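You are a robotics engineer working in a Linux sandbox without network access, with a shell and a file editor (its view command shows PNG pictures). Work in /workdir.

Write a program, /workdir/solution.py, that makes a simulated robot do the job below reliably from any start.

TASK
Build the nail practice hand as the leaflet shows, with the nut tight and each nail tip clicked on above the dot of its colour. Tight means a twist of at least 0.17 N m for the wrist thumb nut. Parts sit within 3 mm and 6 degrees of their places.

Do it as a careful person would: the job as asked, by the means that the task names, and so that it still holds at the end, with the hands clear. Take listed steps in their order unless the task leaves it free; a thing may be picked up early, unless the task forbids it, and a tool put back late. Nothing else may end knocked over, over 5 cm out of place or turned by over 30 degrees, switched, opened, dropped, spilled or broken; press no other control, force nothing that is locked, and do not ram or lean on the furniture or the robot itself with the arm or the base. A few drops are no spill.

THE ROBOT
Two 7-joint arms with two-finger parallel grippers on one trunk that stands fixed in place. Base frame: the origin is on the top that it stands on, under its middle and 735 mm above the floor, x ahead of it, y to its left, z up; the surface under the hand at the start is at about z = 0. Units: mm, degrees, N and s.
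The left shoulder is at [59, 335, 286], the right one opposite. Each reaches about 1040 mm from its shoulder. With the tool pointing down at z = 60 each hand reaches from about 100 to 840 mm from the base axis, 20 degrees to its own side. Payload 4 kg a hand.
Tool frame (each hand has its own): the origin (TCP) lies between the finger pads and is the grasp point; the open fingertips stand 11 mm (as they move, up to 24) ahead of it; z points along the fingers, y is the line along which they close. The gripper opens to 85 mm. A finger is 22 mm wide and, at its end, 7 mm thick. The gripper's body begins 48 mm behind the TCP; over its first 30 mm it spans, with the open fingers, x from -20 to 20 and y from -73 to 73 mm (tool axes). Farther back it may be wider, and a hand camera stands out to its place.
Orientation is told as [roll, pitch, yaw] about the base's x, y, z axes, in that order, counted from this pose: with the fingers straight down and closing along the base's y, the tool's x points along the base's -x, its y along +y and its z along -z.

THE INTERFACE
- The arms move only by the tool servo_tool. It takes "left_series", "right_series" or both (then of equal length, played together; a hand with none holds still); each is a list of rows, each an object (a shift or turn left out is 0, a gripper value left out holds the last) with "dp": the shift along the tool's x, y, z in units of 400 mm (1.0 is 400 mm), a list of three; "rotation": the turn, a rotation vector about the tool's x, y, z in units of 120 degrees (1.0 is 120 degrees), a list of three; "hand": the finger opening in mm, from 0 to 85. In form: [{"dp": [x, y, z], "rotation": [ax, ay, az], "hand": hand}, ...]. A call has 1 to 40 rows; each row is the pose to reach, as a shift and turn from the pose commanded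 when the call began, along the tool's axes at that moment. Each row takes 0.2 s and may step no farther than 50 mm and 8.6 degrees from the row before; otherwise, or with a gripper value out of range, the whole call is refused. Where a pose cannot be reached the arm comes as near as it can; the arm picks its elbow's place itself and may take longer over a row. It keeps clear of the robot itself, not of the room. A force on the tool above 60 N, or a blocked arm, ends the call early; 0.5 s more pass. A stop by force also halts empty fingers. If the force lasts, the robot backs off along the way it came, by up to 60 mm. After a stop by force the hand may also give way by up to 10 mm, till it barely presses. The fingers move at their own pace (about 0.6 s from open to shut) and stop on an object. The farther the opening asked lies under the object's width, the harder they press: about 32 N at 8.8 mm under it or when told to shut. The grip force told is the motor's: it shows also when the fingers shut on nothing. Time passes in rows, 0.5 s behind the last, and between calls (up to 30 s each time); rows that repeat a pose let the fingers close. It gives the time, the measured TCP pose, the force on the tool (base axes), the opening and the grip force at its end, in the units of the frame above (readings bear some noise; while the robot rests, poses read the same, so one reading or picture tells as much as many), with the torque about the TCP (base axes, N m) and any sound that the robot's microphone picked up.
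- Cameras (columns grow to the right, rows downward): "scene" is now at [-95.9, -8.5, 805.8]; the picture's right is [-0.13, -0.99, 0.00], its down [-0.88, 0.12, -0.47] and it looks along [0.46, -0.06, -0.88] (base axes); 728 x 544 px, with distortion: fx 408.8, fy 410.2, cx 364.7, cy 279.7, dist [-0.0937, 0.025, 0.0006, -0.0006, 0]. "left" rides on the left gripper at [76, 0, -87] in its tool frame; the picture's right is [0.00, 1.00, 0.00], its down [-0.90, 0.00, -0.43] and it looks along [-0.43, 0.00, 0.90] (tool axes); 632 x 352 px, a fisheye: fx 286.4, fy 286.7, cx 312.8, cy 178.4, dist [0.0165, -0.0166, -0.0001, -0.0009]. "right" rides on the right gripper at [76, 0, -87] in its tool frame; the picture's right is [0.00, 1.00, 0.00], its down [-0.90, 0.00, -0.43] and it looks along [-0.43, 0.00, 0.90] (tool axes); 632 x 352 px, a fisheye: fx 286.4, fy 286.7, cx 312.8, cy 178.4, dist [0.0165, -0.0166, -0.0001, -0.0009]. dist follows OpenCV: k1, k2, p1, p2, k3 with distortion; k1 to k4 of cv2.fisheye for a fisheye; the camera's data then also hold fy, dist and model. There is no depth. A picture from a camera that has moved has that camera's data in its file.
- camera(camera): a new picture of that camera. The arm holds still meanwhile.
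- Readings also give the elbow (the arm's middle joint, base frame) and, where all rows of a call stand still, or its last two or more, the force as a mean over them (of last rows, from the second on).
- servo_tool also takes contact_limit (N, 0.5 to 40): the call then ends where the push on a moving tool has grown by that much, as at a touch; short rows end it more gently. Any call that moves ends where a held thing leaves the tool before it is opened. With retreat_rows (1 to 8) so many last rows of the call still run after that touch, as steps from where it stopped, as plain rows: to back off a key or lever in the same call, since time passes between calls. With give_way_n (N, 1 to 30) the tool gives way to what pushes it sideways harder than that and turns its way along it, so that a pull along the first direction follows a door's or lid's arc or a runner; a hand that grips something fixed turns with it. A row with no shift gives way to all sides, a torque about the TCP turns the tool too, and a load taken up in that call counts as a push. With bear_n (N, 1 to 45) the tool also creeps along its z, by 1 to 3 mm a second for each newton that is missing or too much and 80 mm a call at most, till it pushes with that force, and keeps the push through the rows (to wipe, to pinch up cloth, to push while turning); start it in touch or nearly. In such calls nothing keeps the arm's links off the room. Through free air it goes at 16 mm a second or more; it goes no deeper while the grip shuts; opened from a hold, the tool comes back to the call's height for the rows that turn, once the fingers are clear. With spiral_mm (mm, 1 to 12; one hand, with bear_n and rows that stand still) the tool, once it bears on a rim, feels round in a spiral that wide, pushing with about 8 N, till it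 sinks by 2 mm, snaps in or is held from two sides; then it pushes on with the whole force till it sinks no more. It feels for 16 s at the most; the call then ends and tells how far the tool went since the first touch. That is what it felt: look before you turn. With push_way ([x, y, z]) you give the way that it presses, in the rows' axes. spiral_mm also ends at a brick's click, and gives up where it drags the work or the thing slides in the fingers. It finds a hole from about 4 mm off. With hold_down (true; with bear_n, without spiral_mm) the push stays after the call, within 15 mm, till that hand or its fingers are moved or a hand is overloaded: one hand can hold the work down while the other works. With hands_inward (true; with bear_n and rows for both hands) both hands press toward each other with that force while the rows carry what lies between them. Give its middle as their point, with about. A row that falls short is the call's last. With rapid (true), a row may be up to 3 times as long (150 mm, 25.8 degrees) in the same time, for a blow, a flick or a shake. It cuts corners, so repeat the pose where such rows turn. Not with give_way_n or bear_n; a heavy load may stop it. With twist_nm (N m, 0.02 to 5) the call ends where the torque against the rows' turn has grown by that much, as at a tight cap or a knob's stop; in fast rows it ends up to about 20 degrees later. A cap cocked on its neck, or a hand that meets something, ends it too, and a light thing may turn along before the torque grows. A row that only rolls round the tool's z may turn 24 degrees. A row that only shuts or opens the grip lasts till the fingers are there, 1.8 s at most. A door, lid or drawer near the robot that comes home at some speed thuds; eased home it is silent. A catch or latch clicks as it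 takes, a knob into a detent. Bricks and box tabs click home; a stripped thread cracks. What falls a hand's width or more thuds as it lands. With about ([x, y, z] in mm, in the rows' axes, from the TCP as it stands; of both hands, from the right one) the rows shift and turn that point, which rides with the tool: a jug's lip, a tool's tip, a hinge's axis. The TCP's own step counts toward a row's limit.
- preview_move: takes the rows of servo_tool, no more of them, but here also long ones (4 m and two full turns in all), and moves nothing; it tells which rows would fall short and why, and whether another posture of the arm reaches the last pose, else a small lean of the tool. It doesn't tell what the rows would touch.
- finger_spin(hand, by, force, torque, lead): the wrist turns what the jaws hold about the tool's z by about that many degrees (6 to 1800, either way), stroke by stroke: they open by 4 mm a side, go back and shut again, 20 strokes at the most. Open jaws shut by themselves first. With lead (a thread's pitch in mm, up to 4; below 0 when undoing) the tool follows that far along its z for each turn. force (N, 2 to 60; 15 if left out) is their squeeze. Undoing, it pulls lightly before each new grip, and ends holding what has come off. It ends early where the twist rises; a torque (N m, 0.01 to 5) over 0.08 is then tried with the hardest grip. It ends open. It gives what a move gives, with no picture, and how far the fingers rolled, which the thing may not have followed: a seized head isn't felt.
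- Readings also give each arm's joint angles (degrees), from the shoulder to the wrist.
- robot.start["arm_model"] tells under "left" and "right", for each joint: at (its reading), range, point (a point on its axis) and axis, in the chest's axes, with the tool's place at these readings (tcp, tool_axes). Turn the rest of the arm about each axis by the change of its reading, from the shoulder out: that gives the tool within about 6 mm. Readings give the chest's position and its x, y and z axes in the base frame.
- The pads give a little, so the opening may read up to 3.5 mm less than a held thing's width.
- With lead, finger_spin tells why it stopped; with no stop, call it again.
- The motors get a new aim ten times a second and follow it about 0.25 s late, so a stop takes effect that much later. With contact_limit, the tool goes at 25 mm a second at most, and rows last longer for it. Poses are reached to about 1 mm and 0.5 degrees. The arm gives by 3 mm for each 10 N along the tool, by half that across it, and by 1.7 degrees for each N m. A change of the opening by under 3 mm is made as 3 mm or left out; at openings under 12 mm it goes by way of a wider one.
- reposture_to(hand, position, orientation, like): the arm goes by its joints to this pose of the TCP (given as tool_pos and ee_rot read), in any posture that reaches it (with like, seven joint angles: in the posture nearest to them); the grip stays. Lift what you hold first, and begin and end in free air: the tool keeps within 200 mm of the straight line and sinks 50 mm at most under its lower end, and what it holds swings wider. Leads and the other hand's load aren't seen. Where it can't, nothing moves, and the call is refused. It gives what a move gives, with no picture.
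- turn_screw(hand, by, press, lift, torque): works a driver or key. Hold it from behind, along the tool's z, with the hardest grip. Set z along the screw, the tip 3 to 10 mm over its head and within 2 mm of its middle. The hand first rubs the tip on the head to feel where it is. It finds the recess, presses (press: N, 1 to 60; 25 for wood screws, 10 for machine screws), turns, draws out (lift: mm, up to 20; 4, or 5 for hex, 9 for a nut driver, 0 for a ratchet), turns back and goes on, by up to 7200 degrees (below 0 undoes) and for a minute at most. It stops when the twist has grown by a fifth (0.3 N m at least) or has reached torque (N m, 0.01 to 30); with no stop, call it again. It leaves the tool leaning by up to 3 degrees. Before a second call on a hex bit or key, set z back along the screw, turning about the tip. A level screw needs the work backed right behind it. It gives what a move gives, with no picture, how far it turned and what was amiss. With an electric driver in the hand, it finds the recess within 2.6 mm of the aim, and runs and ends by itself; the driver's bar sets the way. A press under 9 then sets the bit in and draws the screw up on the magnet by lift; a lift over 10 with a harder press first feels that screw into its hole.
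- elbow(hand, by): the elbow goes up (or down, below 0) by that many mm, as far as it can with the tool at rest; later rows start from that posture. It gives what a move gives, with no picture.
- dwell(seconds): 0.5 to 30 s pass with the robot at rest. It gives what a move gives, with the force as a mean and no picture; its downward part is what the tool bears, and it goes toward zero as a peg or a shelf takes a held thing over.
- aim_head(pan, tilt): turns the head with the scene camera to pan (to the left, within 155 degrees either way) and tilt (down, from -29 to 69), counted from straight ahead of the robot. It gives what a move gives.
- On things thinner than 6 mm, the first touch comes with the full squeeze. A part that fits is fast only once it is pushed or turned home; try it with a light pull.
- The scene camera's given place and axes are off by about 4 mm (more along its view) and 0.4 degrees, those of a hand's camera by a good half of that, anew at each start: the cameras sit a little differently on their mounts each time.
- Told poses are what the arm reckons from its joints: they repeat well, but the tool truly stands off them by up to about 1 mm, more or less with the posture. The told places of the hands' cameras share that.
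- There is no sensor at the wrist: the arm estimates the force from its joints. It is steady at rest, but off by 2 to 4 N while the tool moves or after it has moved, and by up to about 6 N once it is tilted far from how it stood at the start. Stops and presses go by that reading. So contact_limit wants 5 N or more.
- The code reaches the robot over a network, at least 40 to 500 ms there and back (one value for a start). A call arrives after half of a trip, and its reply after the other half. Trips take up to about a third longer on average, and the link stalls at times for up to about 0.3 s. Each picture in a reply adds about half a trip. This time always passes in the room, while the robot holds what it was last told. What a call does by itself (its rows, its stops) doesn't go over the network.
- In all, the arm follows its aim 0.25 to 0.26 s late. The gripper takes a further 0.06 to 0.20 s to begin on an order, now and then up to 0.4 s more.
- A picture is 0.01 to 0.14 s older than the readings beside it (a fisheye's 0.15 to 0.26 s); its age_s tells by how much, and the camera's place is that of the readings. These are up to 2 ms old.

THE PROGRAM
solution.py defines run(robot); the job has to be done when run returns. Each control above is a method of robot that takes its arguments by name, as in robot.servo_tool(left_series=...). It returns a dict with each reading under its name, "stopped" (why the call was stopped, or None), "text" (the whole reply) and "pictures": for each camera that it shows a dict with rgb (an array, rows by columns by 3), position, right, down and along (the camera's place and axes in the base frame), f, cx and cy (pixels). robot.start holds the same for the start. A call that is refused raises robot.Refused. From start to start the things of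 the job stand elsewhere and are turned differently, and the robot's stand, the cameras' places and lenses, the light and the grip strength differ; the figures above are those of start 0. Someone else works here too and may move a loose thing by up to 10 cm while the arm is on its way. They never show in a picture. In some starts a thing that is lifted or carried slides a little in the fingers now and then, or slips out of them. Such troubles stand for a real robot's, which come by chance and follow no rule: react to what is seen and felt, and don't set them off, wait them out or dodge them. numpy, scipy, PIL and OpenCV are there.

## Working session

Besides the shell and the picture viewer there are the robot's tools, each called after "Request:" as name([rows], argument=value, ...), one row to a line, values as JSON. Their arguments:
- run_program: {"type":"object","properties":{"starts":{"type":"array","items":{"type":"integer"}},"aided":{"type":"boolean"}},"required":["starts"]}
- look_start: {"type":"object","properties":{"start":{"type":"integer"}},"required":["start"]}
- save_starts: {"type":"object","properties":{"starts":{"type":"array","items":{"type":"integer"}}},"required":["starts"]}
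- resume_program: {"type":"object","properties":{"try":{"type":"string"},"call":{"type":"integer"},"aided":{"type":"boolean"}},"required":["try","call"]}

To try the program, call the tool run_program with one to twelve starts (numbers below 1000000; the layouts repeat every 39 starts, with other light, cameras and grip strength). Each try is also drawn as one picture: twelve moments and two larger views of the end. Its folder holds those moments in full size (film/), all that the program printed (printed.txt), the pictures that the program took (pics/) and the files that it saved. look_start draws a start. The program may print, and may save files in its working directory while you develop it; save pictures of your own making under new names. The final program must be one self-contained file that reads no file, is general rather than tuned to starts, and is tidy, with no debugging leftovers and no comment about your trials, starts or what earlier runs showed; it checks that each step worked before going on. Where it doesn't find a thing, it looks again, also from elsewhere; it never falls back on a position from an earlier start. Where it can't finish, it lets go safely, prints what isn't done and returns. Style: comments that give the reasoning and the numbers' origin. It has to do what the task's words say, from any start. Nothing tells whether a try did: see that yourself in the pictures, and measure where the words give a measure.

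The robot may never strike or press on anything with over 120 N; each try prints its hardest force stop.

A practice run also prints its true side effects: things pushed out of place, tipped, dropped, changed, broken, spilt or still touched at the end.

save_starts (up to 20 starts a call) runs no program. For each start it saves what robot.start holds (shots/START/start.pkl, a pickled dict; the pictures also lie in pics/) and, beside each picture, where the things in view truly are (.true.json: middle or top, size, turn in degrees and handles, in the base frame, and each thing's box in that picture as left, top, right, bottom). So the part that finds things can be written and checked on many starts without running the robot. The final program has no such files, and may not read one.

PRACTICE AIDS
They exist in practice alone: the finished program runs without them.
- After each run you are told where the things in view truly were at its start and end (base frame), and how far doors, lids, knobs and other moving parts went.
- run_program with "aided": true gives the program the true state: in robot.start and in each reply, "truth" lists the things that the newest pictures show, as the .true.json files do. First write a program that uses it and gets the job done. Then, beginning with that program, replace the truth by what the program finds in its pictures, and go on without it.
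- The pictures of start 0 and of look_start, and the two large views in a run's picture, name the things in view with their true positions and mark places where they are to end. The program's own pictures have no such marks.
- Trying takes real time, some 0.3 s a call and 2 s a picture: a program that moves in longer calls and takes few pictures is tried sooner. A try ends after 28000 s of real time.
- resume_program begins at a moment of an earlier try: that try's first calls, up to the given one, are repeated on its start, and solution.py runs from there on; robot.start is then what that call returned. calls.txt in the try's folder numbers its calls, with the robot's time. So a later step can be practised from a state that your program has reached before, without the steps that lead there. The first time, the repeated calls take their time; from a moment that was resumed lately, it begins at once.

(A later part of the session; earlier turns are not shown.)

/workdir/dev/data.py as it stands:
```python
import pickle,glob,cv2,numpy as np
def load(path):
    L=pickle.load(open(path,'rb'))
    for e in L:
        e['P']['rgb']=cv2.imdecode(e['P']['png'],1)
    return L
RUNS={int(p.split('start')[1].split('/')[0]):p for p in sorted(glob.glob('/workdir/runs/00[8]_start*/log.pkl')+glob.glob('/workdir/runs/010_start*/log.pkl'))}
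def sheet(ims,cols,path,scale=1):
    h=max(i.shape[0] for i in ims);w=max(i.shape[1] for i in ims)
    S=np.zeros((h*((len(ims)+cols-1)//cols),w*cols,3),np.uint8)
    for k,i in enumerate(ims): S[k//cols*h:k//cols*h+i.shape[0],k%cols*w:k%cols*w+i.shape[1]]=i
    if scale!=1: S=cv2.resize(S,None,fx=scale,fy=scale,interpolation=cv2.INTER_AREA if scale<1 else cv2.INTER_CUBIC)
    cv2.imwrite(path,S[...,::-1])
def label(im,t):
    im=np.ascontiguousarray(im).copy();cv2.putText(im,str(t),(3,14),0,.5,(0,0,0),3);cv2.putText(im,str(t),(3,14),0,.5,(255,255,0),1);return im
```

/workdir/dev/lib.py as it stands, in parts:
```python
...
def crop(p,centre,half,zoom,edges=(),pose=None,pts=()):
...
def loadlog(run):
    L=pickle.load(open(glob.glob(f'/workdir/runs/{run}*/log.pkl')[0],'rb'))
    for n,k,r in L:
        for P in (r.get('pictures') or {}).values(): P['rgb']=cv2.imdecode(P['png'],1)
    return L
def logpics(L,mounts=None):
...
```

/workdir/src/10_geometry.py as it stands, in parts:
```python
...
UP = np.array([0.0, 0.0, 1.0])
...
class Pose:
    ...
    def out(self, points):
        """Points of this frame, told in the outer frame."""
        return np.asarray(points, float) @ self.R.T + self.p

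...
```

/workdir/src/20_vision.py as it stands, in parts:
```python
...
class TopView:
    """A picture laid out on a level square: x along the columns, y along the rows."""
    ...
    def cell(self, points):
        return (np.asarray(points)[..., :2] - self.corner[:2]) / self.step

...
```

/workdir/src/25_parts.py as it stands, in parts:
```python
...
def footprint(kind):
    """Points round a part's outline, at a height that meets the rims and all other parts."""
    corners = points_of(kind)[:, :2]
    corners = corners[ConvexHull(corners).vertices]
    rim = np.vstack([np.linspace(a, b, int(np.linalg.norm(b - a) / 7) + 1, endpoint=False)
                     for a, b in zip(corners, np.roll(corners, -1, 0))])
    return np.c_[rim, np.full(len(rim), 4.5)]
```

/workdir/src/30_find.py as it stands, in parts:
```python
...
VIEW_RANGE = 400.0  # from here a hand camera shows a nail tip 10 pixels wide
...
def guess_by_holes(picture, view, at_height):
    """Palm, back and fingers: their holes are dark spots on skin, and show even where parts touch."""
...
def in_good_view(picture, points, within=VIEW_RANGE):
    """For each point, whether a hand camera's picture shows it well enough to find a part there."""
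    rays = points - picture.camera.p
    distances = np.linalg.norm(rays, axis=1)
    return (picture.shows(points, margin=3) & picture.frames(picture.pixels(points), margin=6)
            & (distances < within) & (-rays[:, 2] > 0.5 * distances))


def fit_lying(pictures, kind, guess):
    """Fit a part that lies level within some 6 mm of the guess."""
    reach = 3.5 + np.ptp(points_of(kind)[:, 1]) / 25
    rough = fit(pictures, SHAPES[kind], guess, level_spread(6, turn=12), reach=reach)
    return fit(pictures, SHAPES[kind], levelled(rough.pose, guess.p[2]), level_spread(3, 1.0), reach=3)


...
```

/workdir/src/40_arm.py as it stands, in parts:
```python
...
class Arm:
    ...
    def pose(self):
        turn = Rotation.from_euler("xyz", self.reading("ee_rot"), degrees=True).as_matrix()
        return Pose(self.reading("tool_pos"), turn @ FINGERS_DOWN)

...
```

```bash
cd /workdir; grep -v "  rest \|in hand\|servo_tool stopped\|  clamp " runs/019_start10/printed.txt | cut -c1-200 | head -190
```

```text
survey 0.94 {'rest': ('[285.  203.9   0.1] yaw -90.8 tilt 0.0', np.float64(0.99)), 'green tray': ('[340.7 506.4  -0. ] yaw 92.1 tilt 0.0', np.float64(0.91)), 'grey tray': ('[342.9 -83.9   0. ] yaw 89.
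mount left 4 [ 2.5  0.4 -0.8 -0.3  0.1 -0.1  2.1 -2.5  0. ]
mount right 4 [ 0.8 -0.3  1.1  0.2  0.1 -0.1 -0.4  1.5  0.1]
dots [{'red tip': 0.2, 'pink tip': 1.2}, {'white tip': 0.7}, {'pink tip': 0.6, 'white tip': 1.2}, {'pink tip': 1.5, 'purple tip': 0.5}, {'teal tip': 0.2}]
== palm 33
  tray green tray [332.3 502.9   0.2] yaw 92.0 tilt 0.0 0.92 0.75 T[332, 504] z0 yaw -88 tilt 0
  stock [('nut', [150.0, 362.0], 0.98), ('back', [361.0, 567.0], 0.93)] dropped []
  tray grey tray [334.7 -85.6  -5.1] yaw 90.1 tilt 0.0 0.96 0.79 T[335, -85] z0 yaw -90 tilt 0
  stock [('long finger', [367.0, -86.0], 0.98), ('little finger', [353.0, -36.0], 0.97), ('thumb', [351.0, -135.0], 0.97), ('red tip', [241.0, -112.0], 0.96), ('teal tip', [198.0, -224.0], 0.93), ('pi
search ['palm', 'finger', 'purple tip'] 250 [330. 510.   0.] 720
  stock [('nut', [150.0, 362.0], 0.98), ('back', [361.0, 567.0], 0.92)] dropped []
search ['palm', 'finger', 'purple tip'] 250 [372. 424.   0.] 656
  tray green tray [332.  502.4   0. ] yaw 92.1 tilt 0.0 0.82 0.85 T[332, 504] z0 yaw -88 tilt 0
  stock [('nut', [150.0, 362.0], 0.98), ('palm', [366.0, 438.0], 0.88)] dropped []
search ['finger', 'purple tip'] 250 [330. -90.   0.] 612
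  stock [('long finger', [367.0, -86.0], 0.98), ('little finger', [353.0, -36.0], 0.98), ('thumb', [351.0, -135.0], 0.97), ('red tip', [240.0, -112.0], 0.97), ('teal tip', [198.0, -224.0], 0.95), ('pi
search ['finger', 'purple tip'] 250 [ 376.2 -180.     0. ] 537
  stock [('finger', [360.0, -184.0], 0.98), ('teal tip', [197.0, -224.0], 0.97), ('long finger', [367.0, -85.0], 0.96), ('thumb', [351.0, -135.0], 0.96), ('little finger', [353.0, -36.0], 0.95), ('pur
search ['finger'] 250 [368.2  68.2   0. ] 493
  stock [('red tip', [241.0, -113.0], 0.96), ('pink tip', [235.0, 14.0], 0.82)] dropped []
search ['finger'] 250 [ 430.7 -270.     0. ] 446
  stock [('red tip', [240.0, -112.0], 0.98), ('finger', [360.0, -183.0], 0.97), ('thumb', [350.0, -134.0], 0.96), ('little finger', [352.0, -35.0], 0.95), ('purple tip', [266.0, -259.0], 0.95), ('long
search ['finger'] 250 [176.2 -63.8   0. ] 404
  stock [('long finger', [369.0, -85.0], 0.98), ('red tip', [241.0, -112.0], 0.97), ('little finger', [355.0, -36.0], 0.96), ('thumb', [353.0, -134.0], 0.96), ('teal tip', [199.0, -223.0], 0.95), ('wh
search ['finger'] 250 [ 446.2 -371.2    0. ] 367
  stock [] dropped []
search ['finger'] 250 [ 167.1 -278.6    0. ] 353
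  stock [('teal tip', [198.0, -224.0], 0.96)] dropped []
search ['finger'] 250 [ 532.5 -300.     0. ] 333
  stock [('purple tip', [266.0, -259.0], 0.88)] dropped []
search ['finger'] 250 [540.  -33.8   0. ] 328
  stock [('thumb', [350.0, -136.0], 0.97), ('little finger', [352.0, -37.0], 0.96), ('long finger', [367.0, -86.0], 0.96), ('finger', [360.0, -185.0], 0.95), ('red tip', [240.0, -113.0], 0.95), ('whit
search ['finger'] 250 [ 608.2 -122.7    0. ] 324
  stock [] dropped []
search ['finger'] 250 [546. -12.   0.] 313
  stock [('thumb', [351.0, -136.0], 0.95), ('finger', [360.0, -186.0], 0.94)] dropped []
search ['finger'] 250 [525.  15.   0.] 312
  stock [('finger', [360.0, -185.0], 0.95), ('long finger', [367.0, -87.0], 0.95), ('thumb', [351.0, -136.0], 0.93)] dropped []
search ['finger'] 250 [ 135.  -307.5    0. ] 311
  stock [('teal tip', [198.0, -223.0], 0.96)] dropped []
search ['finger'] 250 [ 150. -345.    0.] 309
  stock [('purple tip', [267.0, -258.0], 0.96), ('teal tip', [198.0, -223.0], 0.96)] dropped []
search ['finger'] 250 [588. -24.   0.] 308
  stock [('finger', [359.0, -186.0], 0.95)] dropped []
search ['finger'] 250 [510.  60.   0.] 306
  stock [('finger', [360.0, -186.0], 0.95), ('thumb', [351.0, -136.0], 0.93), ('little finger', [353.0, -38.0], 0.93), ('long finger', [367.0, -87.0], 0.93), ('white tip', [273.0, -68.0], 0.9)] droppe
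search ['finger'] 250 [ 78.8 -56.2   0. ] 302
  stock [('purple tip', [268.0, -259.0], 0.96), ('teal tip', [199.0, -224.0], 0.94), ('pink tip', [236.0, 15.0], 0.9)] dropped []
search ['finger'] 250 [ 150. -360.    0.] 294
elbow left [ 44.2  67.8 -58.5  52.8  27.4  69.8  69.1]
  -> [ 52.5  59.4 -27.7  53.9  -3.6  66.5  84.7]
  stock [('purple tip', [266.0, -258.0], 0.96)] dropped []
search ['finger'] 250 [  60. -240.    0.] 293
  stock [('teal tip', [198.0, -224.0], 0.95)] dropped []
search ['finger'] 250 [615. -30.   0.] 292
  stock [] dropped []
search ['finger'] 250 [510.  90.   0.] 291
  stock [('little finger', [354.0, -37.0], 0.92), ('finger', [456.0, 205.0], 0.83)] dropped []
-- mount palm [('left', [2.0, 0.0])] None 117
  stock [('palm', [366.0, 438.0], 0.84), ('back', [361.0, 568.0], 0.8)] dropped []
  located palm [365.7 437.7   4.6] yaw -88.0 tilt 0.0 0.83 1.00 0.44 T[366, 438] z4 yaw -88 tilt 0
  at grip [ 0.2 -0.1 -0.   0.1  0.2  0.2] [0.5 0.3 1.7]
  gripped 75.2 34.5 [ 0.4 -1.  -0.   0.  -0.   0.5] 0.68
  down 1.0 [-0.2  0.5  1.  -0.1  0.1  0.2] [ 0.8 -0.3  1.1] [0.1 0.1 0.2]
  sits palm [-2.3 -0.4 -0.3 -0.  -0.   0.1] 0.74 0.88 T[323, 214] z14 yaw -91 tilt 0 wanted [325.9 214.2  14.9] yaw -90.8 tilt 0.0
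== little finger 142
-- mount little finger [('right', [0.0, 0.0])] None 142
  stock [('little finger', [354.0, -36.0], 0.94), ('purple tip', [269.0, -258.0], 0.87)] dropped ['thumb']
  located little finger [353.9 -35.8   5. ] yaw -89.8 tilt 0.0 0.93 1.00 0.35 T[354, -36] z4 yaw -90 tilt 0
  at grip [-0.9  0.7  0.3 -0.2 -0.1 -0. ] [ 1.5 -0.9  2.3]
  gripped 15.1 34.6 [-0.5 -0.5  0.   0.   0.  -0.1] 0.94
swing right [348.7 -36.1  72.3] [201.5 294.5  97.2] [ 34.6  34.5 -15.4 110.9  14.9  36.6 -59.3]
REFUSED reposture_to it found no way there; nothing moved
Trying again: reposture_to was refused: it found no way there; nothing moved.
survey 0.93 {'rest': ('[285.2 204.3   0.2] yaw -90.7 tilt 0.0', np.float64(0.94)), 'green tray': ('[341.  506.5  -0. ] yaw 92.0 tilt 0.0', np.float64(0.76)), 'grey tray': ('[343.  -83.8   0. ] yaw 89.
  sits little finger [-0.3 -0.3  0.1  0.   0.   2.1] 0.08 0.92 T[355, -36] z4 yaw -90 tilt 0 wanted [259.  266.5  25.4] yaw -116.7 tilt 0.0
-- mount little finger [('right', [-180.0, 0.0])] None 176
  stock [('thumb', [353.0, -134.0], 0.91), ('long finger', [369.0, -85.0], 0.88), ('finger', [362.0, -184.0], 0.77)] dropped []
  located little finger [355.1 -36.    4.8] yaw -89.4 tilt 0.0 0.91 1.00 0.32 T[355, -36] z4 yaw -90 tilt 0
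  at grip [-0.5  0.7  0.   0.   0.   0. ] [0.  0.6 1.3]
Trying again: the jaws closed to 0.0 mm on the little finger.
survey 0.93 {'rest': ('[285.2 204.2   0.2] yaw -90.7 tilt 0.0', np.float64(0.94)), 'green tray': ('[341.  506.3  -0. ] yaw 92.0 tilt 0.0', np.float64(0.75)), 'grey tray': ('[342.9 -83.9   0. ] yaw 89.
  sits little finger [ 0.8 -2.2  0.2  0.   0.  -0.9] 0.11 0.93 T[380, 17] z4 yaw -111 tilt 0 wanted [259.3 266.8  25.8] yaw -116.7 tilt 0.0
search ['little finger'] 250 [360. -30.   0.] 727
  tray grey tray [335.3 -86.4  -5.1] yaw 90.3 tilt 0.0 0.96 0.82 T[335, -85] z0 yaw -90 tilt 0
  stock [('little finger', [380.0, 17.0], 0.96), ('long finger', [369.0, -85.0], 0.95), ('red tip', [242.0, -112.0], 0.95), ('teal tip', [200.0, -224.0], 0.93), ('thumb', [353.0, -135.0], 0.91), ('pur
-- mount little finger [('right', [-20.0, 0.0])] None 202
  stock [('little finger', [380.0, 17.0], 0.96), ('red tip', [242.0, -112.0], 0.95), ('teal tip', [199.0, -226.0], 0.9), ('purple tip', [269.0, -259.0], 0.88), ('white tip', [275.0, -68.0], 0.85)] dro
  located little finger [380.   17.3   5.3] yaw -110.7 tilt 0.0 0.84 1.00 0.46 T[380, 17] z4 yaw -111 tilt 0
  at grip [-0.5 -0.4  0.2  0.   0.1 -0.2] [1.  0.6 1.3]
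  gripped 15.1 35.0 [0.2 0.5 0.  0.  0.  0.5] 0.89
swing right [375.3  18.9  72.5] [201.3 295.7  97.3] [ 39.8  39.2 -12.1  99.5  11.2  42.5 -78.4]
REFUSED reposture_to it found no way there; nothing moved
Trying again: reposture_to was refused: it found no way there; nothing moved.
survey 0.93 {'rest': ('[285.1 204.3   0.2] yaw -90.7 tilt 0.0', np.float64(0.94)), 'green tray': ('[340.9 506.6  -0. ] yaw 92.0 tilt 0.0', np.float64(0.76)), 'grey tray': ('[342.8 -83.8   0. ] yaw 89.
  sits little finger [ 1.7 -1.6  0.1  0.   0.   1.4] 0.10 0.92 T[381, 17] z4 yaw -111 tilt 0 wanted [259.1 266.6  25.7] yaw -116.7 tilt 0.0
-- mount little finger [('right', [160.0, 0.0])] None 234
  stock [('thumb', [353.0, -136.0], 0.9), ('little finger', [381.0, 17.0], 0.85), ('long finger', [369.0, -86.0], 0.84)] dropped []
  located little finger [381.   17.1   5.1] yaw -110.5 tilt 0.0 0.67 1.00 0.44 T[381, 17] z4 yaw -111 tilt 0
  at grip [ 0.3 -0.6 -0.5  0.   0.  -0.1] [0.3 0.4 1.4]
  gripped 15.1 35.2 [ 0.3 -0.2  0.  -0.  -0.  -0.1] 0.87
  base palm [-0.8  0.4  0.7  0.   0.   0.5] 0.64 0.44 T[323, 214] z14 yaw -91 tilt 0 [323.5 215.3  14.9] yaw -90.2 tilt 0.0
  down 0.4 [ 0.2  0.1  0.4  0.1  0.1 -0.2] [ 0.6 -1.9  5.9] [ 0.2 -0.   0.1]
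  sits little finger [-1.  -0.3  1.7  0.   0.   0.1] 0.63 1.00 T[259, 266] z26 yaw -117 tilt 0 wanted [259.7 267.1  26.1] yaw -116.7 tilt 0.0
== finger 256
-- mount finger [('right', [121.0, 0.0])] None 256
  stock [('pink tip', [237.0, 13.0], 0.74)] dropped []
  located finger [456.6 204.1   1.2] yaw 31.3 tilt 0.0 0.73 1.00 0.37 T[456, 205] z0 yaw 31 tilt 0
  at grip [-0.2 -0.1 -0.7 -0.2  0.2  0. ] [0.4 0.3 1.6]
  gripped 17.6 35.1 [ 0.3 -0.   0.  -0.  -0.  -0.1] 0.78
  base palm [-0.4 -0.4  0.3 -0.   0.   0.2] 0.73 0.37 T[323, 214] z14 yaw -90 tilt 0 [323.  214.6  14.5] yaw -90.4 tilt 0.0
  down 0.4 [ 0.   0.6  0.4 -0.  -0.1 -0.3] [ 0.1 -0.4  1.6] [ 0.1 -0.1  0.1]
  sits finger [-0.2  0.   1.8  0.  -0.  -0. ] 0.56 1.00 T[245, 176] z26 yaw -70 tilt 0 wanted [244.5 175.8  25.4] yaw -69.8 tilt 0.0
== thumb 279
-- mount thumb [('left', [1.0, 10.0])] None 279
  stock [('thumb', [351.0, -135.0], 0.96), ('long finger', [367.0, -85.0], 0.96), ('finger', [360.0, -184.0], 0.94)] dropped []
  located thumb [ 350.9 -134.8    4.8] yaw -90.0 tilt 0.0 0.96 1.00 0.29 T[352, -134] z4 yaw -90 tilt 0
  at grip [-0.3  0.1 -0.3  0.1 -0.2 -0. ] [1.  1.  1.9]
  gripped 21.6 34.9 [-0.3 -1.4  0.   0.   0.  -0.3] 0.89
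  base palm [ 0.1 -0.3  0.6 -0.   0.   0.6] 0.83 0.54 T[323, 214] z14 yaw -90 tilt 0 [323.1 213.2  14.6] yaw -90.3 tilt 0.0
  down 0.5 [ 0.3 -0.4  0.5 -0.   0.2  0.1] [0.2 0.8 0.5] [-0.2 -0.  -0.1]
  sits thumb [ 0.9 -0.4  1.7 -0.   0.  -0.2] 0.73 1.00 T[308, 153] z26 yaw -35 tilt 0 wanted [307.  152.5  25.9] yaw -34.9 tilt 0.0
== finger 304
-- mount finger [('right', [0.0, 0.0])] None 304
  stock [('finger', [361.0, -183.0], 0.92), ('long finger', [367.0, -84.0], 0.88), ('white tip', [273.0, -68.0], 0.85)] dropped ['pink tip']
  located finger [ 360.6 -182.9    4.8] yaw -89.8 tilt 0.0 0.89 1.00 0.43 T[361, -183] z4 yaw -90 tilt 0
  at grip [ 0.  -0.1  0.4 -0.   0.3  0. ] [ 1.  -0.9  1. ]
  gripped 17.6 34.6 [-0.2  0.3  0.  -0.   0.   0.1] 0.94
  base palm [-0.7  0.2  0.7 -0.   0.   0.7] 0.76 0.31 T[323, 214] z14 yaw -90 tilt 0 [323.4 215.1  14.4] yaw -90.0 tilt 0.0
  down 0.4 [ 0.5  0.6  0.4  0.1 -0.   0.2] [-0.7 -0.8  5.3] [ 0.3 -0.1  0.1]
  sits finger [-0.3  0.5  2.  -0.   0.   0. ] 0.58 1.00 T[243, 238] z26 yaw -100 tilt 0 wanted [242.6 237.7  25.2] yaw -99.8 tilt 0.0
== long finger 329
-- mount long finger [('right', [0.0, 0.0])] None 329
  stock [('long finger', [367.0, -85.0], 0.94), ('purple tip', [268.0, -258.0], 0.89)] dropped []
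  located long finger [367.5 -84.7   4.5] yaw -89.8 tilt 0.0 0.94 1.00 0.34 T[368, -85] z4 yaw -90 tilt 0
  at grip [ 0.2  0.   0.6  0.1 -0.1 -0. ] [ 0.4 -2.2  1.4]
  gripped 17.6 34.9 [ 0.1 -0.4  0.   0.   0.   0.1] 0.93
  base palm [-0.2  0.1  0.3 -0.   0.   0.2] 0.79 0.21 T[324, 214] z14 yaw -91 tilt 0 [323.6 215.   14.4] yaw -90.5 tilt 0.0
  down 0.2 [-0.1  0.5  0.2 -0.  -0.1  0. ] [-1.  -0.7  6.1] [0.1 0.2 0.1]
  sits long finger [-0.5  0.4  2.7 -0.   0.   0.5] 0.49 1.00 T[232, 206] z26 yaw -85 tilt 0 wanted [232.1 205.   24.7] yaw -84.9 tilt 0.0
== back 351
-- slide back [('left', [-89.0, 0.0])] [321.9 489.6   3.6] yaw -89.1 tilt 0.0 351
  stock [('back', [362.0, 568.0], 0.88)] dropped []
  located back [361.3 567.6   3.8] yaw -88.0 tilt 0.0 0.88 0.92 0.44 T[361, 568] z4 yaw -88 tilt 0
  pressed [ 0.8  0.2 -0.  -0.1 -0.   0.1] [-2.  -1.7  9.6]
  slid [-39.4 -78.    0.    0.    0.   -1.2] [-0.8  2.  13.4]
  stock [] dropped []
-- mount back [('right', [76.0, 20.0]), ('left', [76.0, -10.0])] None 365
  stock [] dropped []
  located back [323.9 491.9   4.1] yaw -88.9 tilt 0.0 0.89 0.95 0.42 T[324, 492] z4 yaw -89 tilt 0
  squeeze 7.5
  squeeze 11.5
  squeeze 15.6
  clamped [0.4 2.4 0.  0.  0.  0.1] 0.84 0.89
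  back [ 0.6  0.6  3.5  3.1 -0.4  0. ] 0.74 0.84 squeeze 14 [323.7 493.9  67.8] yaw -88.7 tilt 2.7 T[323, 493] z64 yaw -89 tilt 4
  back [-0.4 -0.3 -1.2 -0.8  0.7 -0.1] 0.68 0.85 squeeze 14 [323.8 213.8  67.3] yaw -90.8 tilt 1.7 T[324, 213] z65 yaw -91 tilt 3
  back [-0.  -0.   0.1 -0.1  0.1  0. ] 0.63 0.85 squeeze 14 [323.8 213.7  67.4] yaw -90.7 tilt 1.6 T[324, 213] z65 yaw -91 tilt 3
  back [ 0.  -0.   0.1  0.5  0.2 -0.1] 0.65 0.86 squeeze 14 [323.5 214.   66.1] yaw -90.8 tilt 0.6 T[324, 214] z65 yaw -91 tilt 2
  back [ 0.1  0.  -0.1 -0.  -0.2  0. ] 0.68 0.85 squeeze 14 [323.6 214.   66.1] yaw -90.8 tilt 0.5 T[324, 214] z65 yaw -91 tilt 2
  back [-0.1 -0.  -0.2  0.1 -0.5  0.1] 0.73 0.86 squeeze 13 [323.4 214.5  55.4] yaw -90.8 tilt 0.6 T[323, 214] z54 yaw -91 tilt 1
  back [ 0.   0.  -0.  -0.  -0.1  0. ] 0.74 0.86 squeeze 13 [323.4 214.5  55.3] yaw -90.8 tilt 0.7 T[323, 214] z54 yaw -91 tilt 1
  back [-0.  -0.5  0.1 -0.2  0.  -0.8] 0.57 0.86 squeeze 13 [323.  213.6  42.2] yaw -91.5 tilt 0.4 T[323, 214] z41 yaw -91 tilt 1
  sits back [-0.8 -0.6  2.7  0.   0.  -1.4] 0.70 0.93 T[323, 214] z38 yaw -92 tilt 0 wanted [323.6 214.6  37.6] yaw -90.5 tilt 0.0
== nut 405
-- carry nut [('left', [-146.0, 40.0])] [319.2 441.9   4. ] yaw 2.1 tilt 0.0 405
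  stock [('nut', [150.0, 363.0], 0.96)] dropped []
  located nut [149.7 363.2  -0.2] yaw 3.9 tilt 0.0 0.94 1.00 0.37 T[150, 364] z0 yaw 120 tilt 0
  at grip [-0.3  0.2  0.5 -0.   0.   0.2] [ 1.2 -0.7  0. ]
  gripped 24.8 34.9 [ 0.1  0.3 -0.  -0.   0.  -0.6] 0.78
-- mount nut [('left', [92.0, 0.0])] None 427
  stock [('nut', [319.0, 441.0], 0.93)] dropped []
  located nut [319.3 441.3   4.5] yaw 7.2 tilt 0.0 0.90 1.00 0.45 T[319, 442] z4 yaw 119 tilt 0
  at grip [-0.1 -0.4 -0.1  0.1  0.2 -0.2] [-0.1 -0.1  0.4]
  gripped 24.5 35.0 [ 0.3 -0.2  0.   0.  -0.   0.9] 0.84
  base back [ 0.6  0.2  0.2 -0.   0.  -1.1] 0.58 0.52 T[323, 214] z38 yaw -92 tilt 0 [323.2 213.6  37.7] yaw -92.1 tilt 0.0
  down -1.1 [ 0.4 -0.1  6.4  0.1  0.   0. ] [-1.8  0.5  4.4] [-0.3  0.   0.1]
  sits nut [0.2 0.2 5.8 0.  0.  0.5] 0.94 1.00 T[357, 218] z56 yaw 20 tilt 0 wanted [356.2 216.5  49.5] yaw -91.4 tilt 0.0
  sits nut [ 0.3  0.   5.6  0.  -0.   0.8] 0.85 1.00 T[357, 218] z56 yaw 20 tilt 0 wanted [356.1 216.5  49.6] yaw -91.2 tilt 0.0
  [459] finger_spin fingers rolled: 970.0 / strokes: 6
  spin [356.5 216.8  80.1] [-0.5  0.3 -0.8] [356.4 216.5  81.9]
  [460] finger_spin fingers rolled: 900.0 / strokes: 6
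  spin [356.4 217.4  78.4] [-0.4 -0.2 -1.7] [356.4 216.5  81.9]
  [461] finger_spin fingers rolled: 270.0 / strokes: 4 / stopped: the twist at the wrist rose to the torque asked for
  spin [356.  217.   77.6] [ 0.1  0.6 -2.3] [356.4 216.5  81.9]
  sits nut [ 0.6  0.7 -0.3  0.   0.   0.5] 0.83 1.00 T[357, 217] z50 yaw 15 tilt 0 wanted [355.8 216.2  49.4] yaw -91.3 tilt 0.0
== red tip 464
-- mount red tip [('left', [46.0, 10.0])] None 464
  stock [('red tip', [241.0, -113.0], 0.97), ('purple tip', [267.0, -259.0], 0.96)] dropped []
  ways 0.731 0.370
  located red tip [ 240.6 -112.4    3.2] yaw -42.9 tilt 0.0 0.97 1.00 0.24 T[241, -112] z4 yaw -43 tilt 0
```

```bash
cd /workdir; cat dev/lib.py | head -60; ls runs/019_start3/pics | grep png | tr '\n' ' '
```

```text
import sys,glob;sys.path.insert(0,'/workdir/dev')
for _f in sorted(glob.glob('/workdir/src/[0-8]*.py')): exec(compile(open(_f).read(),_f,'exec'))
from data import *
import pickle,os
def tpose(t): return flat(t['centre'][0],t['centre'][1],t['foot_top_z'][0],t['yaw'])
def toolpose(e):
    s=e['cam'];r=e['read'];return Pose(r[s+'_tool_pos'],Rotation.from_euler('xyz',r[s+'_ee_rot'],degrees=True).as_matrix()@FINGERS_DOWN)
MOUNT=pickle.load(open('/workdir/tmp/mount.pkl','rb')) if os.path.exists('/workdir/tmp/mount.pkl') else {}
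def pic(e,s=None):
    b=[] if e['cam']=='scene' else [(toolpose(e),jaw_solids(e['read'][e['cam']+'_opening']))]
    return Picture(e['P'],MOUNT.get((s,e['cam']),np.zeros(6)),b)
def crop(p,centre,half,zoom,edges=(),pose=None,pts=()):
    c=p.pixels(np.asarray(centre,float));h=half/p.scale_at(np.asarray(centre,float));z=zoom/(2*h)
    M=np.array([[z,0,zoom/2-z*c[0]],[0,z,zoom/2-z*c[1]]]);im=cv2.warpAffine(p.rgb,M,(zoom,zoom),flags=cv2.INTER_CUBIC).clip(0,255).astype(np.uint8)
    def dot(uv,col):
        for q in (uv*z+M[:,2]).reshape(-1,2): cv2.circle(im,tuple(int(v) for v in q*16),16,col,-1,cv2.LINE_AA,4)
    for e in edges:
        if e.picture is p:
            dot(p.pixels(pose.out(e.points)),(0,0,255));dot(e.found[e.weights>.3],(0,200,0))
    for q in pts: dot(p.pixels(q),(255,0,255))
    return im
def loadlog(run):
    L=pickle.load(open(glob.glob(f'/workdir/runs/{run}*/log.pkl')[0],'rb'))
    for n,k,r in L:
        for P in (r.get('pictures') or {}).values(): P['rgb']=cv2.imdecode(P['png'],1)
    return L
def logpics(L,mounts=None):
    out=[];read=L[0][2]
    for i,(n,k,r) in enumerate(L):
        if 'left_tool_pos' in r: read=r
        if n=='camera' and 'pictures' in r:
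            cam=k['camera'];e={'cam':cam,'read':read,'P':r['pictures'][cam]}
            b=[] if cam=='scene' else [(toolpose(e),jaw_solids(read[cam+'_opening']))]
            out.append((i,cam,Picture(e['P'],(mounts or {}).get(cam,np.zeros(6)),b),r.get('truth'),read))
    return out
000_left.png 000_right.png 000_scene.png 006_scene.png 011_left.png 015_left.png 019_left.png 022_left.png 030_right.png 034_right.png 038_right.png 044_right.png 048_right.png 052_right.png 056_right.png 060_right.png 064_right.png 067_right.png 075_right.png 084_left.png 087_left.png 092_left.png 099_right.png 103_right.png 110_right.png 117_left.png 121_left.png 125_left.png 129_left.png 132_left.png 136_left.png 139_left.png 142_left.png 153_scene.png 156_left.png 161_left.png 171_scene.png 175_left.png 178_left.png 185_left.png 189_left.png 194_left.png 199_left.png 202_left.png 209_left.png 215_scene.png 217_scene.png 219_scene.png 221_scene.png 223_scene.png 224_scene.png 226_scene.png 228_scene.png 230_scene.png 232_scene.png 233_scene.png 235_scene.png 237_scene.png 239_scene.png 241_scene.png 242_scene.png 244_scene.png 246_scene.png 248_scene.png 250_scene.png 251_scene.png 253_scene.png 255_scene.png 257_scene.png 259_scene.png 260_scene.png 262_scene.png 264_scene.png 266_scene.png 268_scene.png 
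```

```bash
cd /workdir; export OMP_NUM_THREADS=1 OPENBLAS_NUM_THREADS=1; python3 - <<'E'
import cv2,numpy as np
P='/workdir/runs/019_start3/pics/'
ims=[cv2.imread(P+n+'.png') for n in ('099_right','103_right','110_right','117_left','121_left','125_left')]
cv2.imwrite('/workdir/tmp/a.png',np.vstack([np.hstack(ims[i:i+2]) for i in (0,2,4)]))
E
grep -n "" runs/019_start3/calls.txt | sed -n '84,112p' | cut -c1-100
```

```text
84:84 230.8 s servo_tool
85:85 232.6 s servo_tool
86:86 235.4 s servo_tool
87:87 236.8 s servo_tool
88:88 236.9 s camera
89:89 248.4 s servo_tool
90:90 250.5 s servo_tool
91:91 255.2 s servo_tool
92:92 258.8 s servo_tool
93:93 259.8 s servo_tool
94:94 259.9 s camera
95:95 261.2 s servo_tool
96:96 262.2 s servo_tool
97:97 262.3 s camera
98:98 270.4 s servo_tool
99:99 273.9 s servo_tool
100:100 274.9 s servo_tool
101:101 275.0 s camera
102:102 280.5 s servo_tool
103:103 281.5 s servo_tool
104:104 281.6 s camera
105:105 288.6 s servo_tool
106:106 289.6 s servo_tool
107:107 289.7 s camera
108:108 296.2 s servo_tool
109:109 297.2 s servo_tool
110:110 297.4 s camera
111:111 302.8 s servo_tool
112:112 303.8 s servo_tool
```

View /workdir/tmp/a.png

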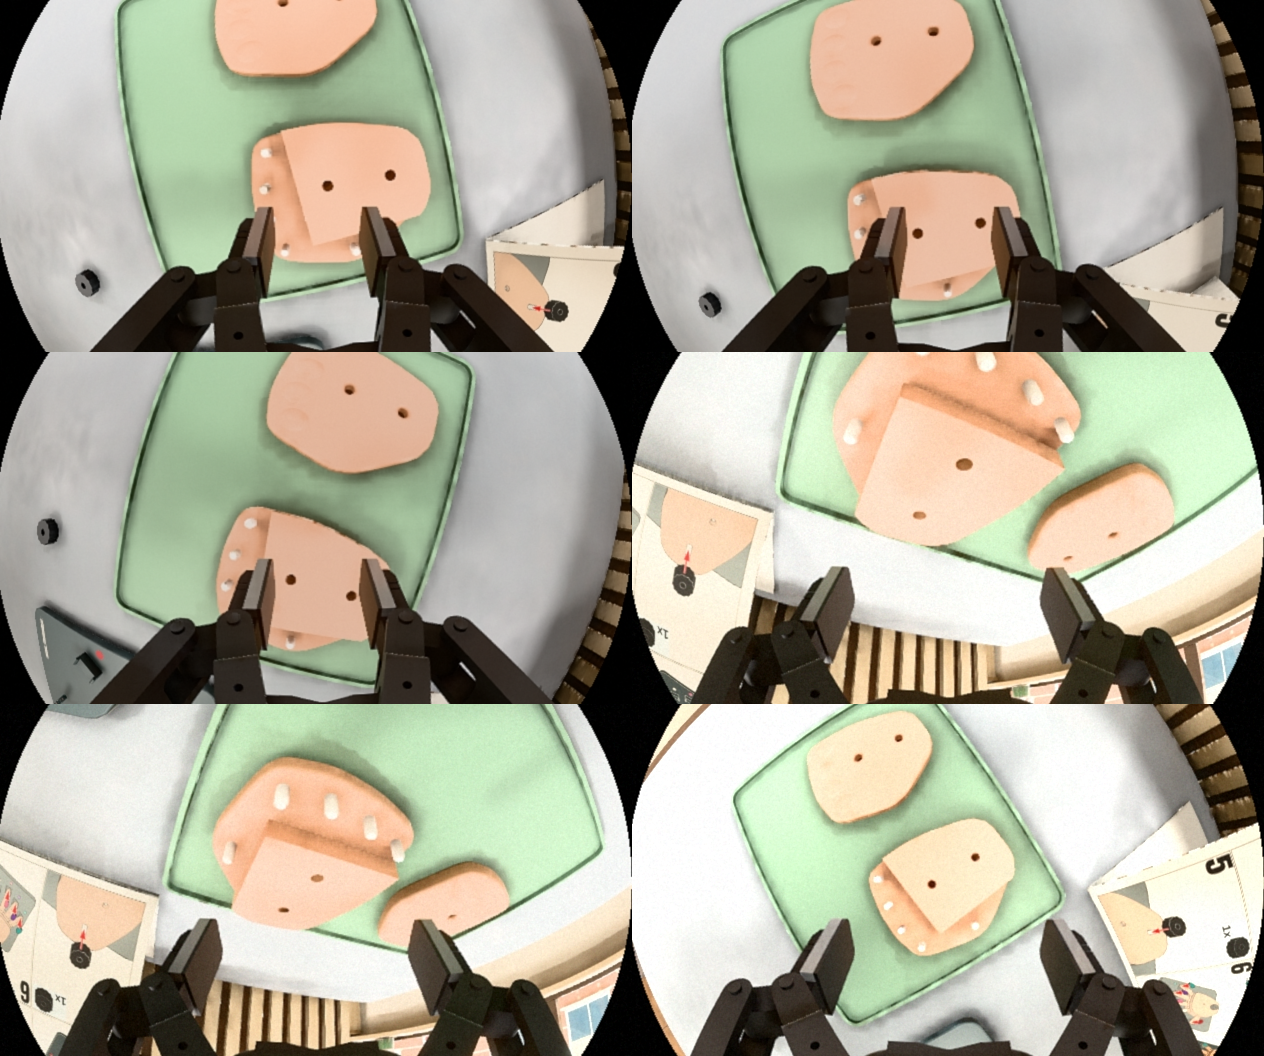

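```bash
cd /workdir; export OMP_NUM_THREADS=1 OPENBLAS_NUM_THREADS=1; cat > dev/_a.py <<'E'
from lib import *
np.set_printoptions(precision=1,suppress=True)
L=loadlog('019_start3');M={'left':np.array([-0.6,2.1,-1.4,-0.1,-0.2,0]),'right':np.array([-1.8,0.1,-2.2,0,0.1,0])}
for i,cam,p,T,read in logpics(L,M):
    if i!=101: continue
    eye=p.camera.p
    view = TopView(p, (*eye[:2], 12.0), 2 * min(VIEW_RANGE, 1.8 * eye[2]), 1.25)
    view.shown &= np.linalg.norm(view.place(np.indices(view.shown.shape).T) - eye, axis=2) < min(VIEW_RANGE, 2 * eye[2])
    def at_height(cell, height):
        place = view.place(cell[::-1])
        return eye + (place - eye) * (4 + height - eye[2]) / (place[2] - eye[2]) - height * UP
    ims=[]
    for g in guess_by_holes(p,view,at_height):
        print('hole')
        for k,q in g:
            if k in('palm','back'):
                f=fit_lying([p],k,q);print('  ',k,q.p,round(q.yaw),f.pose.p,round(f.pose.yaw),round(f.match,2),round(f.scatter,2),in_good_view(p,f.pose.out(footprint(k))).mean())
                if f.match>.5: ims.append(crop(p,f.pose.p,85,500,f.edges,f.pose))
    cv2.imwrite('/workdir/tmp/a.png',np.hstack(ims)[...,::-1])
E
python3 dev/_a.py
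```

```text
hole
   palm [773.6 -85.5   4. ] -173 [773.6 -85.1   5.1] -172 0.89 0.38 1.0
   back [773.7 -85.    4. ] -173 [773.6 -85.    5. ] -172 0.61 0.5 1.0
   back [791.6 -76.4   4. ] -35 [791.5 -75.7   3.6] -34 0.28 0.47 1.0
hole
   palm [ 789.2 -109.6    4. ] 7 [ 789.4 -109.5    3.9] 8 0.29 0.41 1.0
   back [ 789.4 -111.2    4. ] 7 [ 789.7 -108.8    4. ] 8 0.31 0.54 1.0
hole
   palm [ 911.2 -106.8    4. ] 2 [ 911.5 -108.6    3.6] 1 0.26 0.51 0.7666666666666667
   back [ 917.9 -108.2    4. ] 2 [ 917.9 -108.3    4.3] 1 0.51 0.29 0.7288135593220338
   palm [ 894.3 -108.2    4. ] 108 [ 894.6 -108.3    3.8] 107 0.18 0.48 0.8666666666666667
   back [ 901.  -109.6    4. ] 108 [ 900.6 -110.3    4.1] 112 0.32 0.4 0.8305084745762712
hole
   palm [897.7 -82.5   4. ] -178 [897.8 -80.7   3.4] -178 0.38 0.55 1.0
   back [904.5 -81.8   4. ] -178 [905.3 -82.    4.3] -179 0.93 0.38 1.0
hole
hole
hole
hole
hole
   back [794.9 -49.7   4. ] 145 [799.8 -49.    4.3] 139 0.31 0.4 0.9152542372881356
hole
hole
   palm [ 681.6 -216.8    4. ] 136 [ 682.1 -214.5    3.7] 137 0.19 0.54 0.75
   back [ 676.9 -223.8    4. ] 136 [ 676.8 -222.1    4.1] 137 0.26 0.53 0.7457627118644068
hole
   palm [ 875.  -127.7    4. ] -72 [ 873.7 -128.8    3.6] -71 0.17 0.5 1.0
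   back [ 879.7 -129.6    4. ] -72 [ 880.8 -131.5    4. ] -68 0.28 0.4 1.0
   palm [ 869.  -111.8    4. ] 34 [ 870.2 -114.5    4. ] 31 0.1 0.57 1.0
   back [ 873.7 -113.7    4. ] 34 [ 875.1 -116.5    4. ] 33 0.15 0.52 1.0
hole
   palm [845.5 -99.6   4. ] -146 [ 847.7 -103.9    3.9] -145 0.1 0.55 1.0
   back [849.2 -99.7   4. ] -146 [ 850.5 -101.5    4. ] -147 0.15 0.56 1.0
hole
   palm [ 674.8 -241.9    4. ] -44 [ 676.8 -241.4    4. ] -42 0.13 0.6 1.0
   back [ 668.7 -250.1    4. ] -44 [ 667.4 -250.2    3.9] -44 0.27 0.55 1.0
hole
hole
```

```bash
cd /workdir; cat dev/t_plan.py; cat dev/lay.py | head -40
```

```text
from lay import *
import sys
def hs(h,pose): 
    t=pose*h.tool;return f"{h.arm.side[0]}({heading_and_lean(t)[0]:.0f},{heading_and_lean(t)[1]:.0f},r{np.degrees(np.arcsin(t.R[2,1])):.0f})"
for n in map(int,sys.argv[1:]):
    cell=layout(n);t0=time.time();print('==',n,len(cell.loose),flush=True);S=seats()
    for kind,seat in S:
        c=[p for p in cell.loose if p.kind==kind]
        if not c: cell.built.append(Part(kind,seat));continue
        part=c[0];msg=[];t1=time.time();E=Errand(cell,part,seat)
        for k in range(8):
            m=E.next_move(2.0)
            if not m:
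                for o in sorted((o for o in cell.loose if o is not part and np.linalg.norm(o.pose.p-part.pose.p)<280),key=lambda o:np.linalg.norm(o.pose.p-part.pose.p)):
                    m=Errand(cell,o,dict(S)[o.kind]).stopover(2.0,part.pose.p)
                    if m: break
            if not m: msg.append('STUCK');break
            if m.how=='mount':
                if msg or kind=='back' or m.holds[0].cost>10: msg.append(f'take {m.holds[0].cost:.0f} '+' '.join(hs(h,part.pose) for h in m.holds)+f' turn {wrap(E.seat.yaw-part.pose.yaw):.0f}')
                break
            msg.append(f'{m.how} {m.part.kind if m.part is not part else ""} {hs(m.holds[0],m.part.pose)} {m.part.pose.step_to(m.goal)[[0,1,5]].round().astype(int).tolist()}');m.part.pose=m.goal
        if msg: print('  ',kind,*msg,f'{time.time()-t1:.0f}s',sep=' | ',flush=True)
        cell.loose.remove(part);part.pose=seat;cell.built.append(part)
from lib import *
import json,time
KIND={'palm piece':'palm','hand back piece':'back','wrist thumb nut':'nut','practice thumb':'thumb','practice finger':'finger','practice long finger':'long finger','practice little finger':'little finger',**{c+' nail tip':c+' tip' for c in('red','pink','purple','teal','white')}}
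def things(n):
    T=[]
    for f in sorted(glob.glob(f'/workdir/shots/{n}/pics/*.true.json')):
        j=json.load(open(f))
        for t in (j if isinstance(j,list) else j['things']):
            if not any(t['name']==u['name'] and t['centre']==u['centre'] for u in T): T.append(t)
    if n in RUNS:
        for e in pickle.load(open(RUNS[n],'rb')):
            for t in e['truth']:
                if sum(u['name']==t['name'] for u in T)<(2 if t['name']=='practice finger' else 1) and not any(t['name']==u['name'] and np.linalg.norm(np.subtract(t['centre'],u['centre']))<20 for u in T): T.append(t)
    return T
class Fake:
    def __init__(s,n): s.start=pickle.load(open(f'/workdir/shots/{n}/start.pkl','rb'))
def layout(n):
    cell=Cell(Fake(n));T=things(n);first=lambda k:[tpose(t) for t in T if t['name']==k][0]
    cell.leaflet=first('practice hand leaflet');cell.rest=first('practice hand rest')
    C=pickle.load(open('/workdir/tmp/trays.pkl','rb')) if os.path.exists('/workdir/tmp/trays.pkl') else {}
    if n not in C:
        C[n]=[(k,*t.pose.p[:2],t.pose.yaw) for k,t in find_trays(Picture(cell.robot.start['pictures']['scene']),cell.rest).items()];pickle.dump(C,open('/workdir/tmp/trays.pkl','wb'))
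    cell.trays=[Part(k,flat(x,y,0,a)) for k,x,y,a in C[n]]
    for tray,name in zip(cell.trays,('palm parts tray','finger parts tray')):
        if any(t['name']==name for t in T): tray.pose=first(name);tray.true=True
    cell.loose=[Part(KIND[t['name']],tpose(t)) for t in T if t['name'] in KIND];cell.mark_bounds()
    return cell
def seats():
    out=[('palm',PALM_ON_REST)];F={}
    for k in (4,1,0,3,2):
        kind,peg,direction,dot=DIGITS[k];F[k]=PALM_ON_REST*flat(*peg,LEDGE,direction)*flat(*-ring_of(kind));out.append((kind,F[k]))
    out+=[('back',PALM_ON_REST.raised(BLOCK_TOP)),('nut',PALM_ON_REST*flat(*PIN_HOLES[1],BLOCK_TOP+BACK_TOP))]
    return out+[(c+' tip',F[k]*flat(0,tenon_of(DIGITS[k][0])[1]-SOCKET,NAIL_BED)) for k,c in enumerate(('red','white','pink','purple','teal'))]
if __name__=='__main__':
  for n in range(26):
    cell=layout(n);msg=[];t0=time.time()
    for kind,seat in seats():
        c=[p for p in cell.loose if p.kind==kind]
        if not c: msg.append(kind+':?');cell.built.append(Part(kind,seat));continue
        part=c[0]
```

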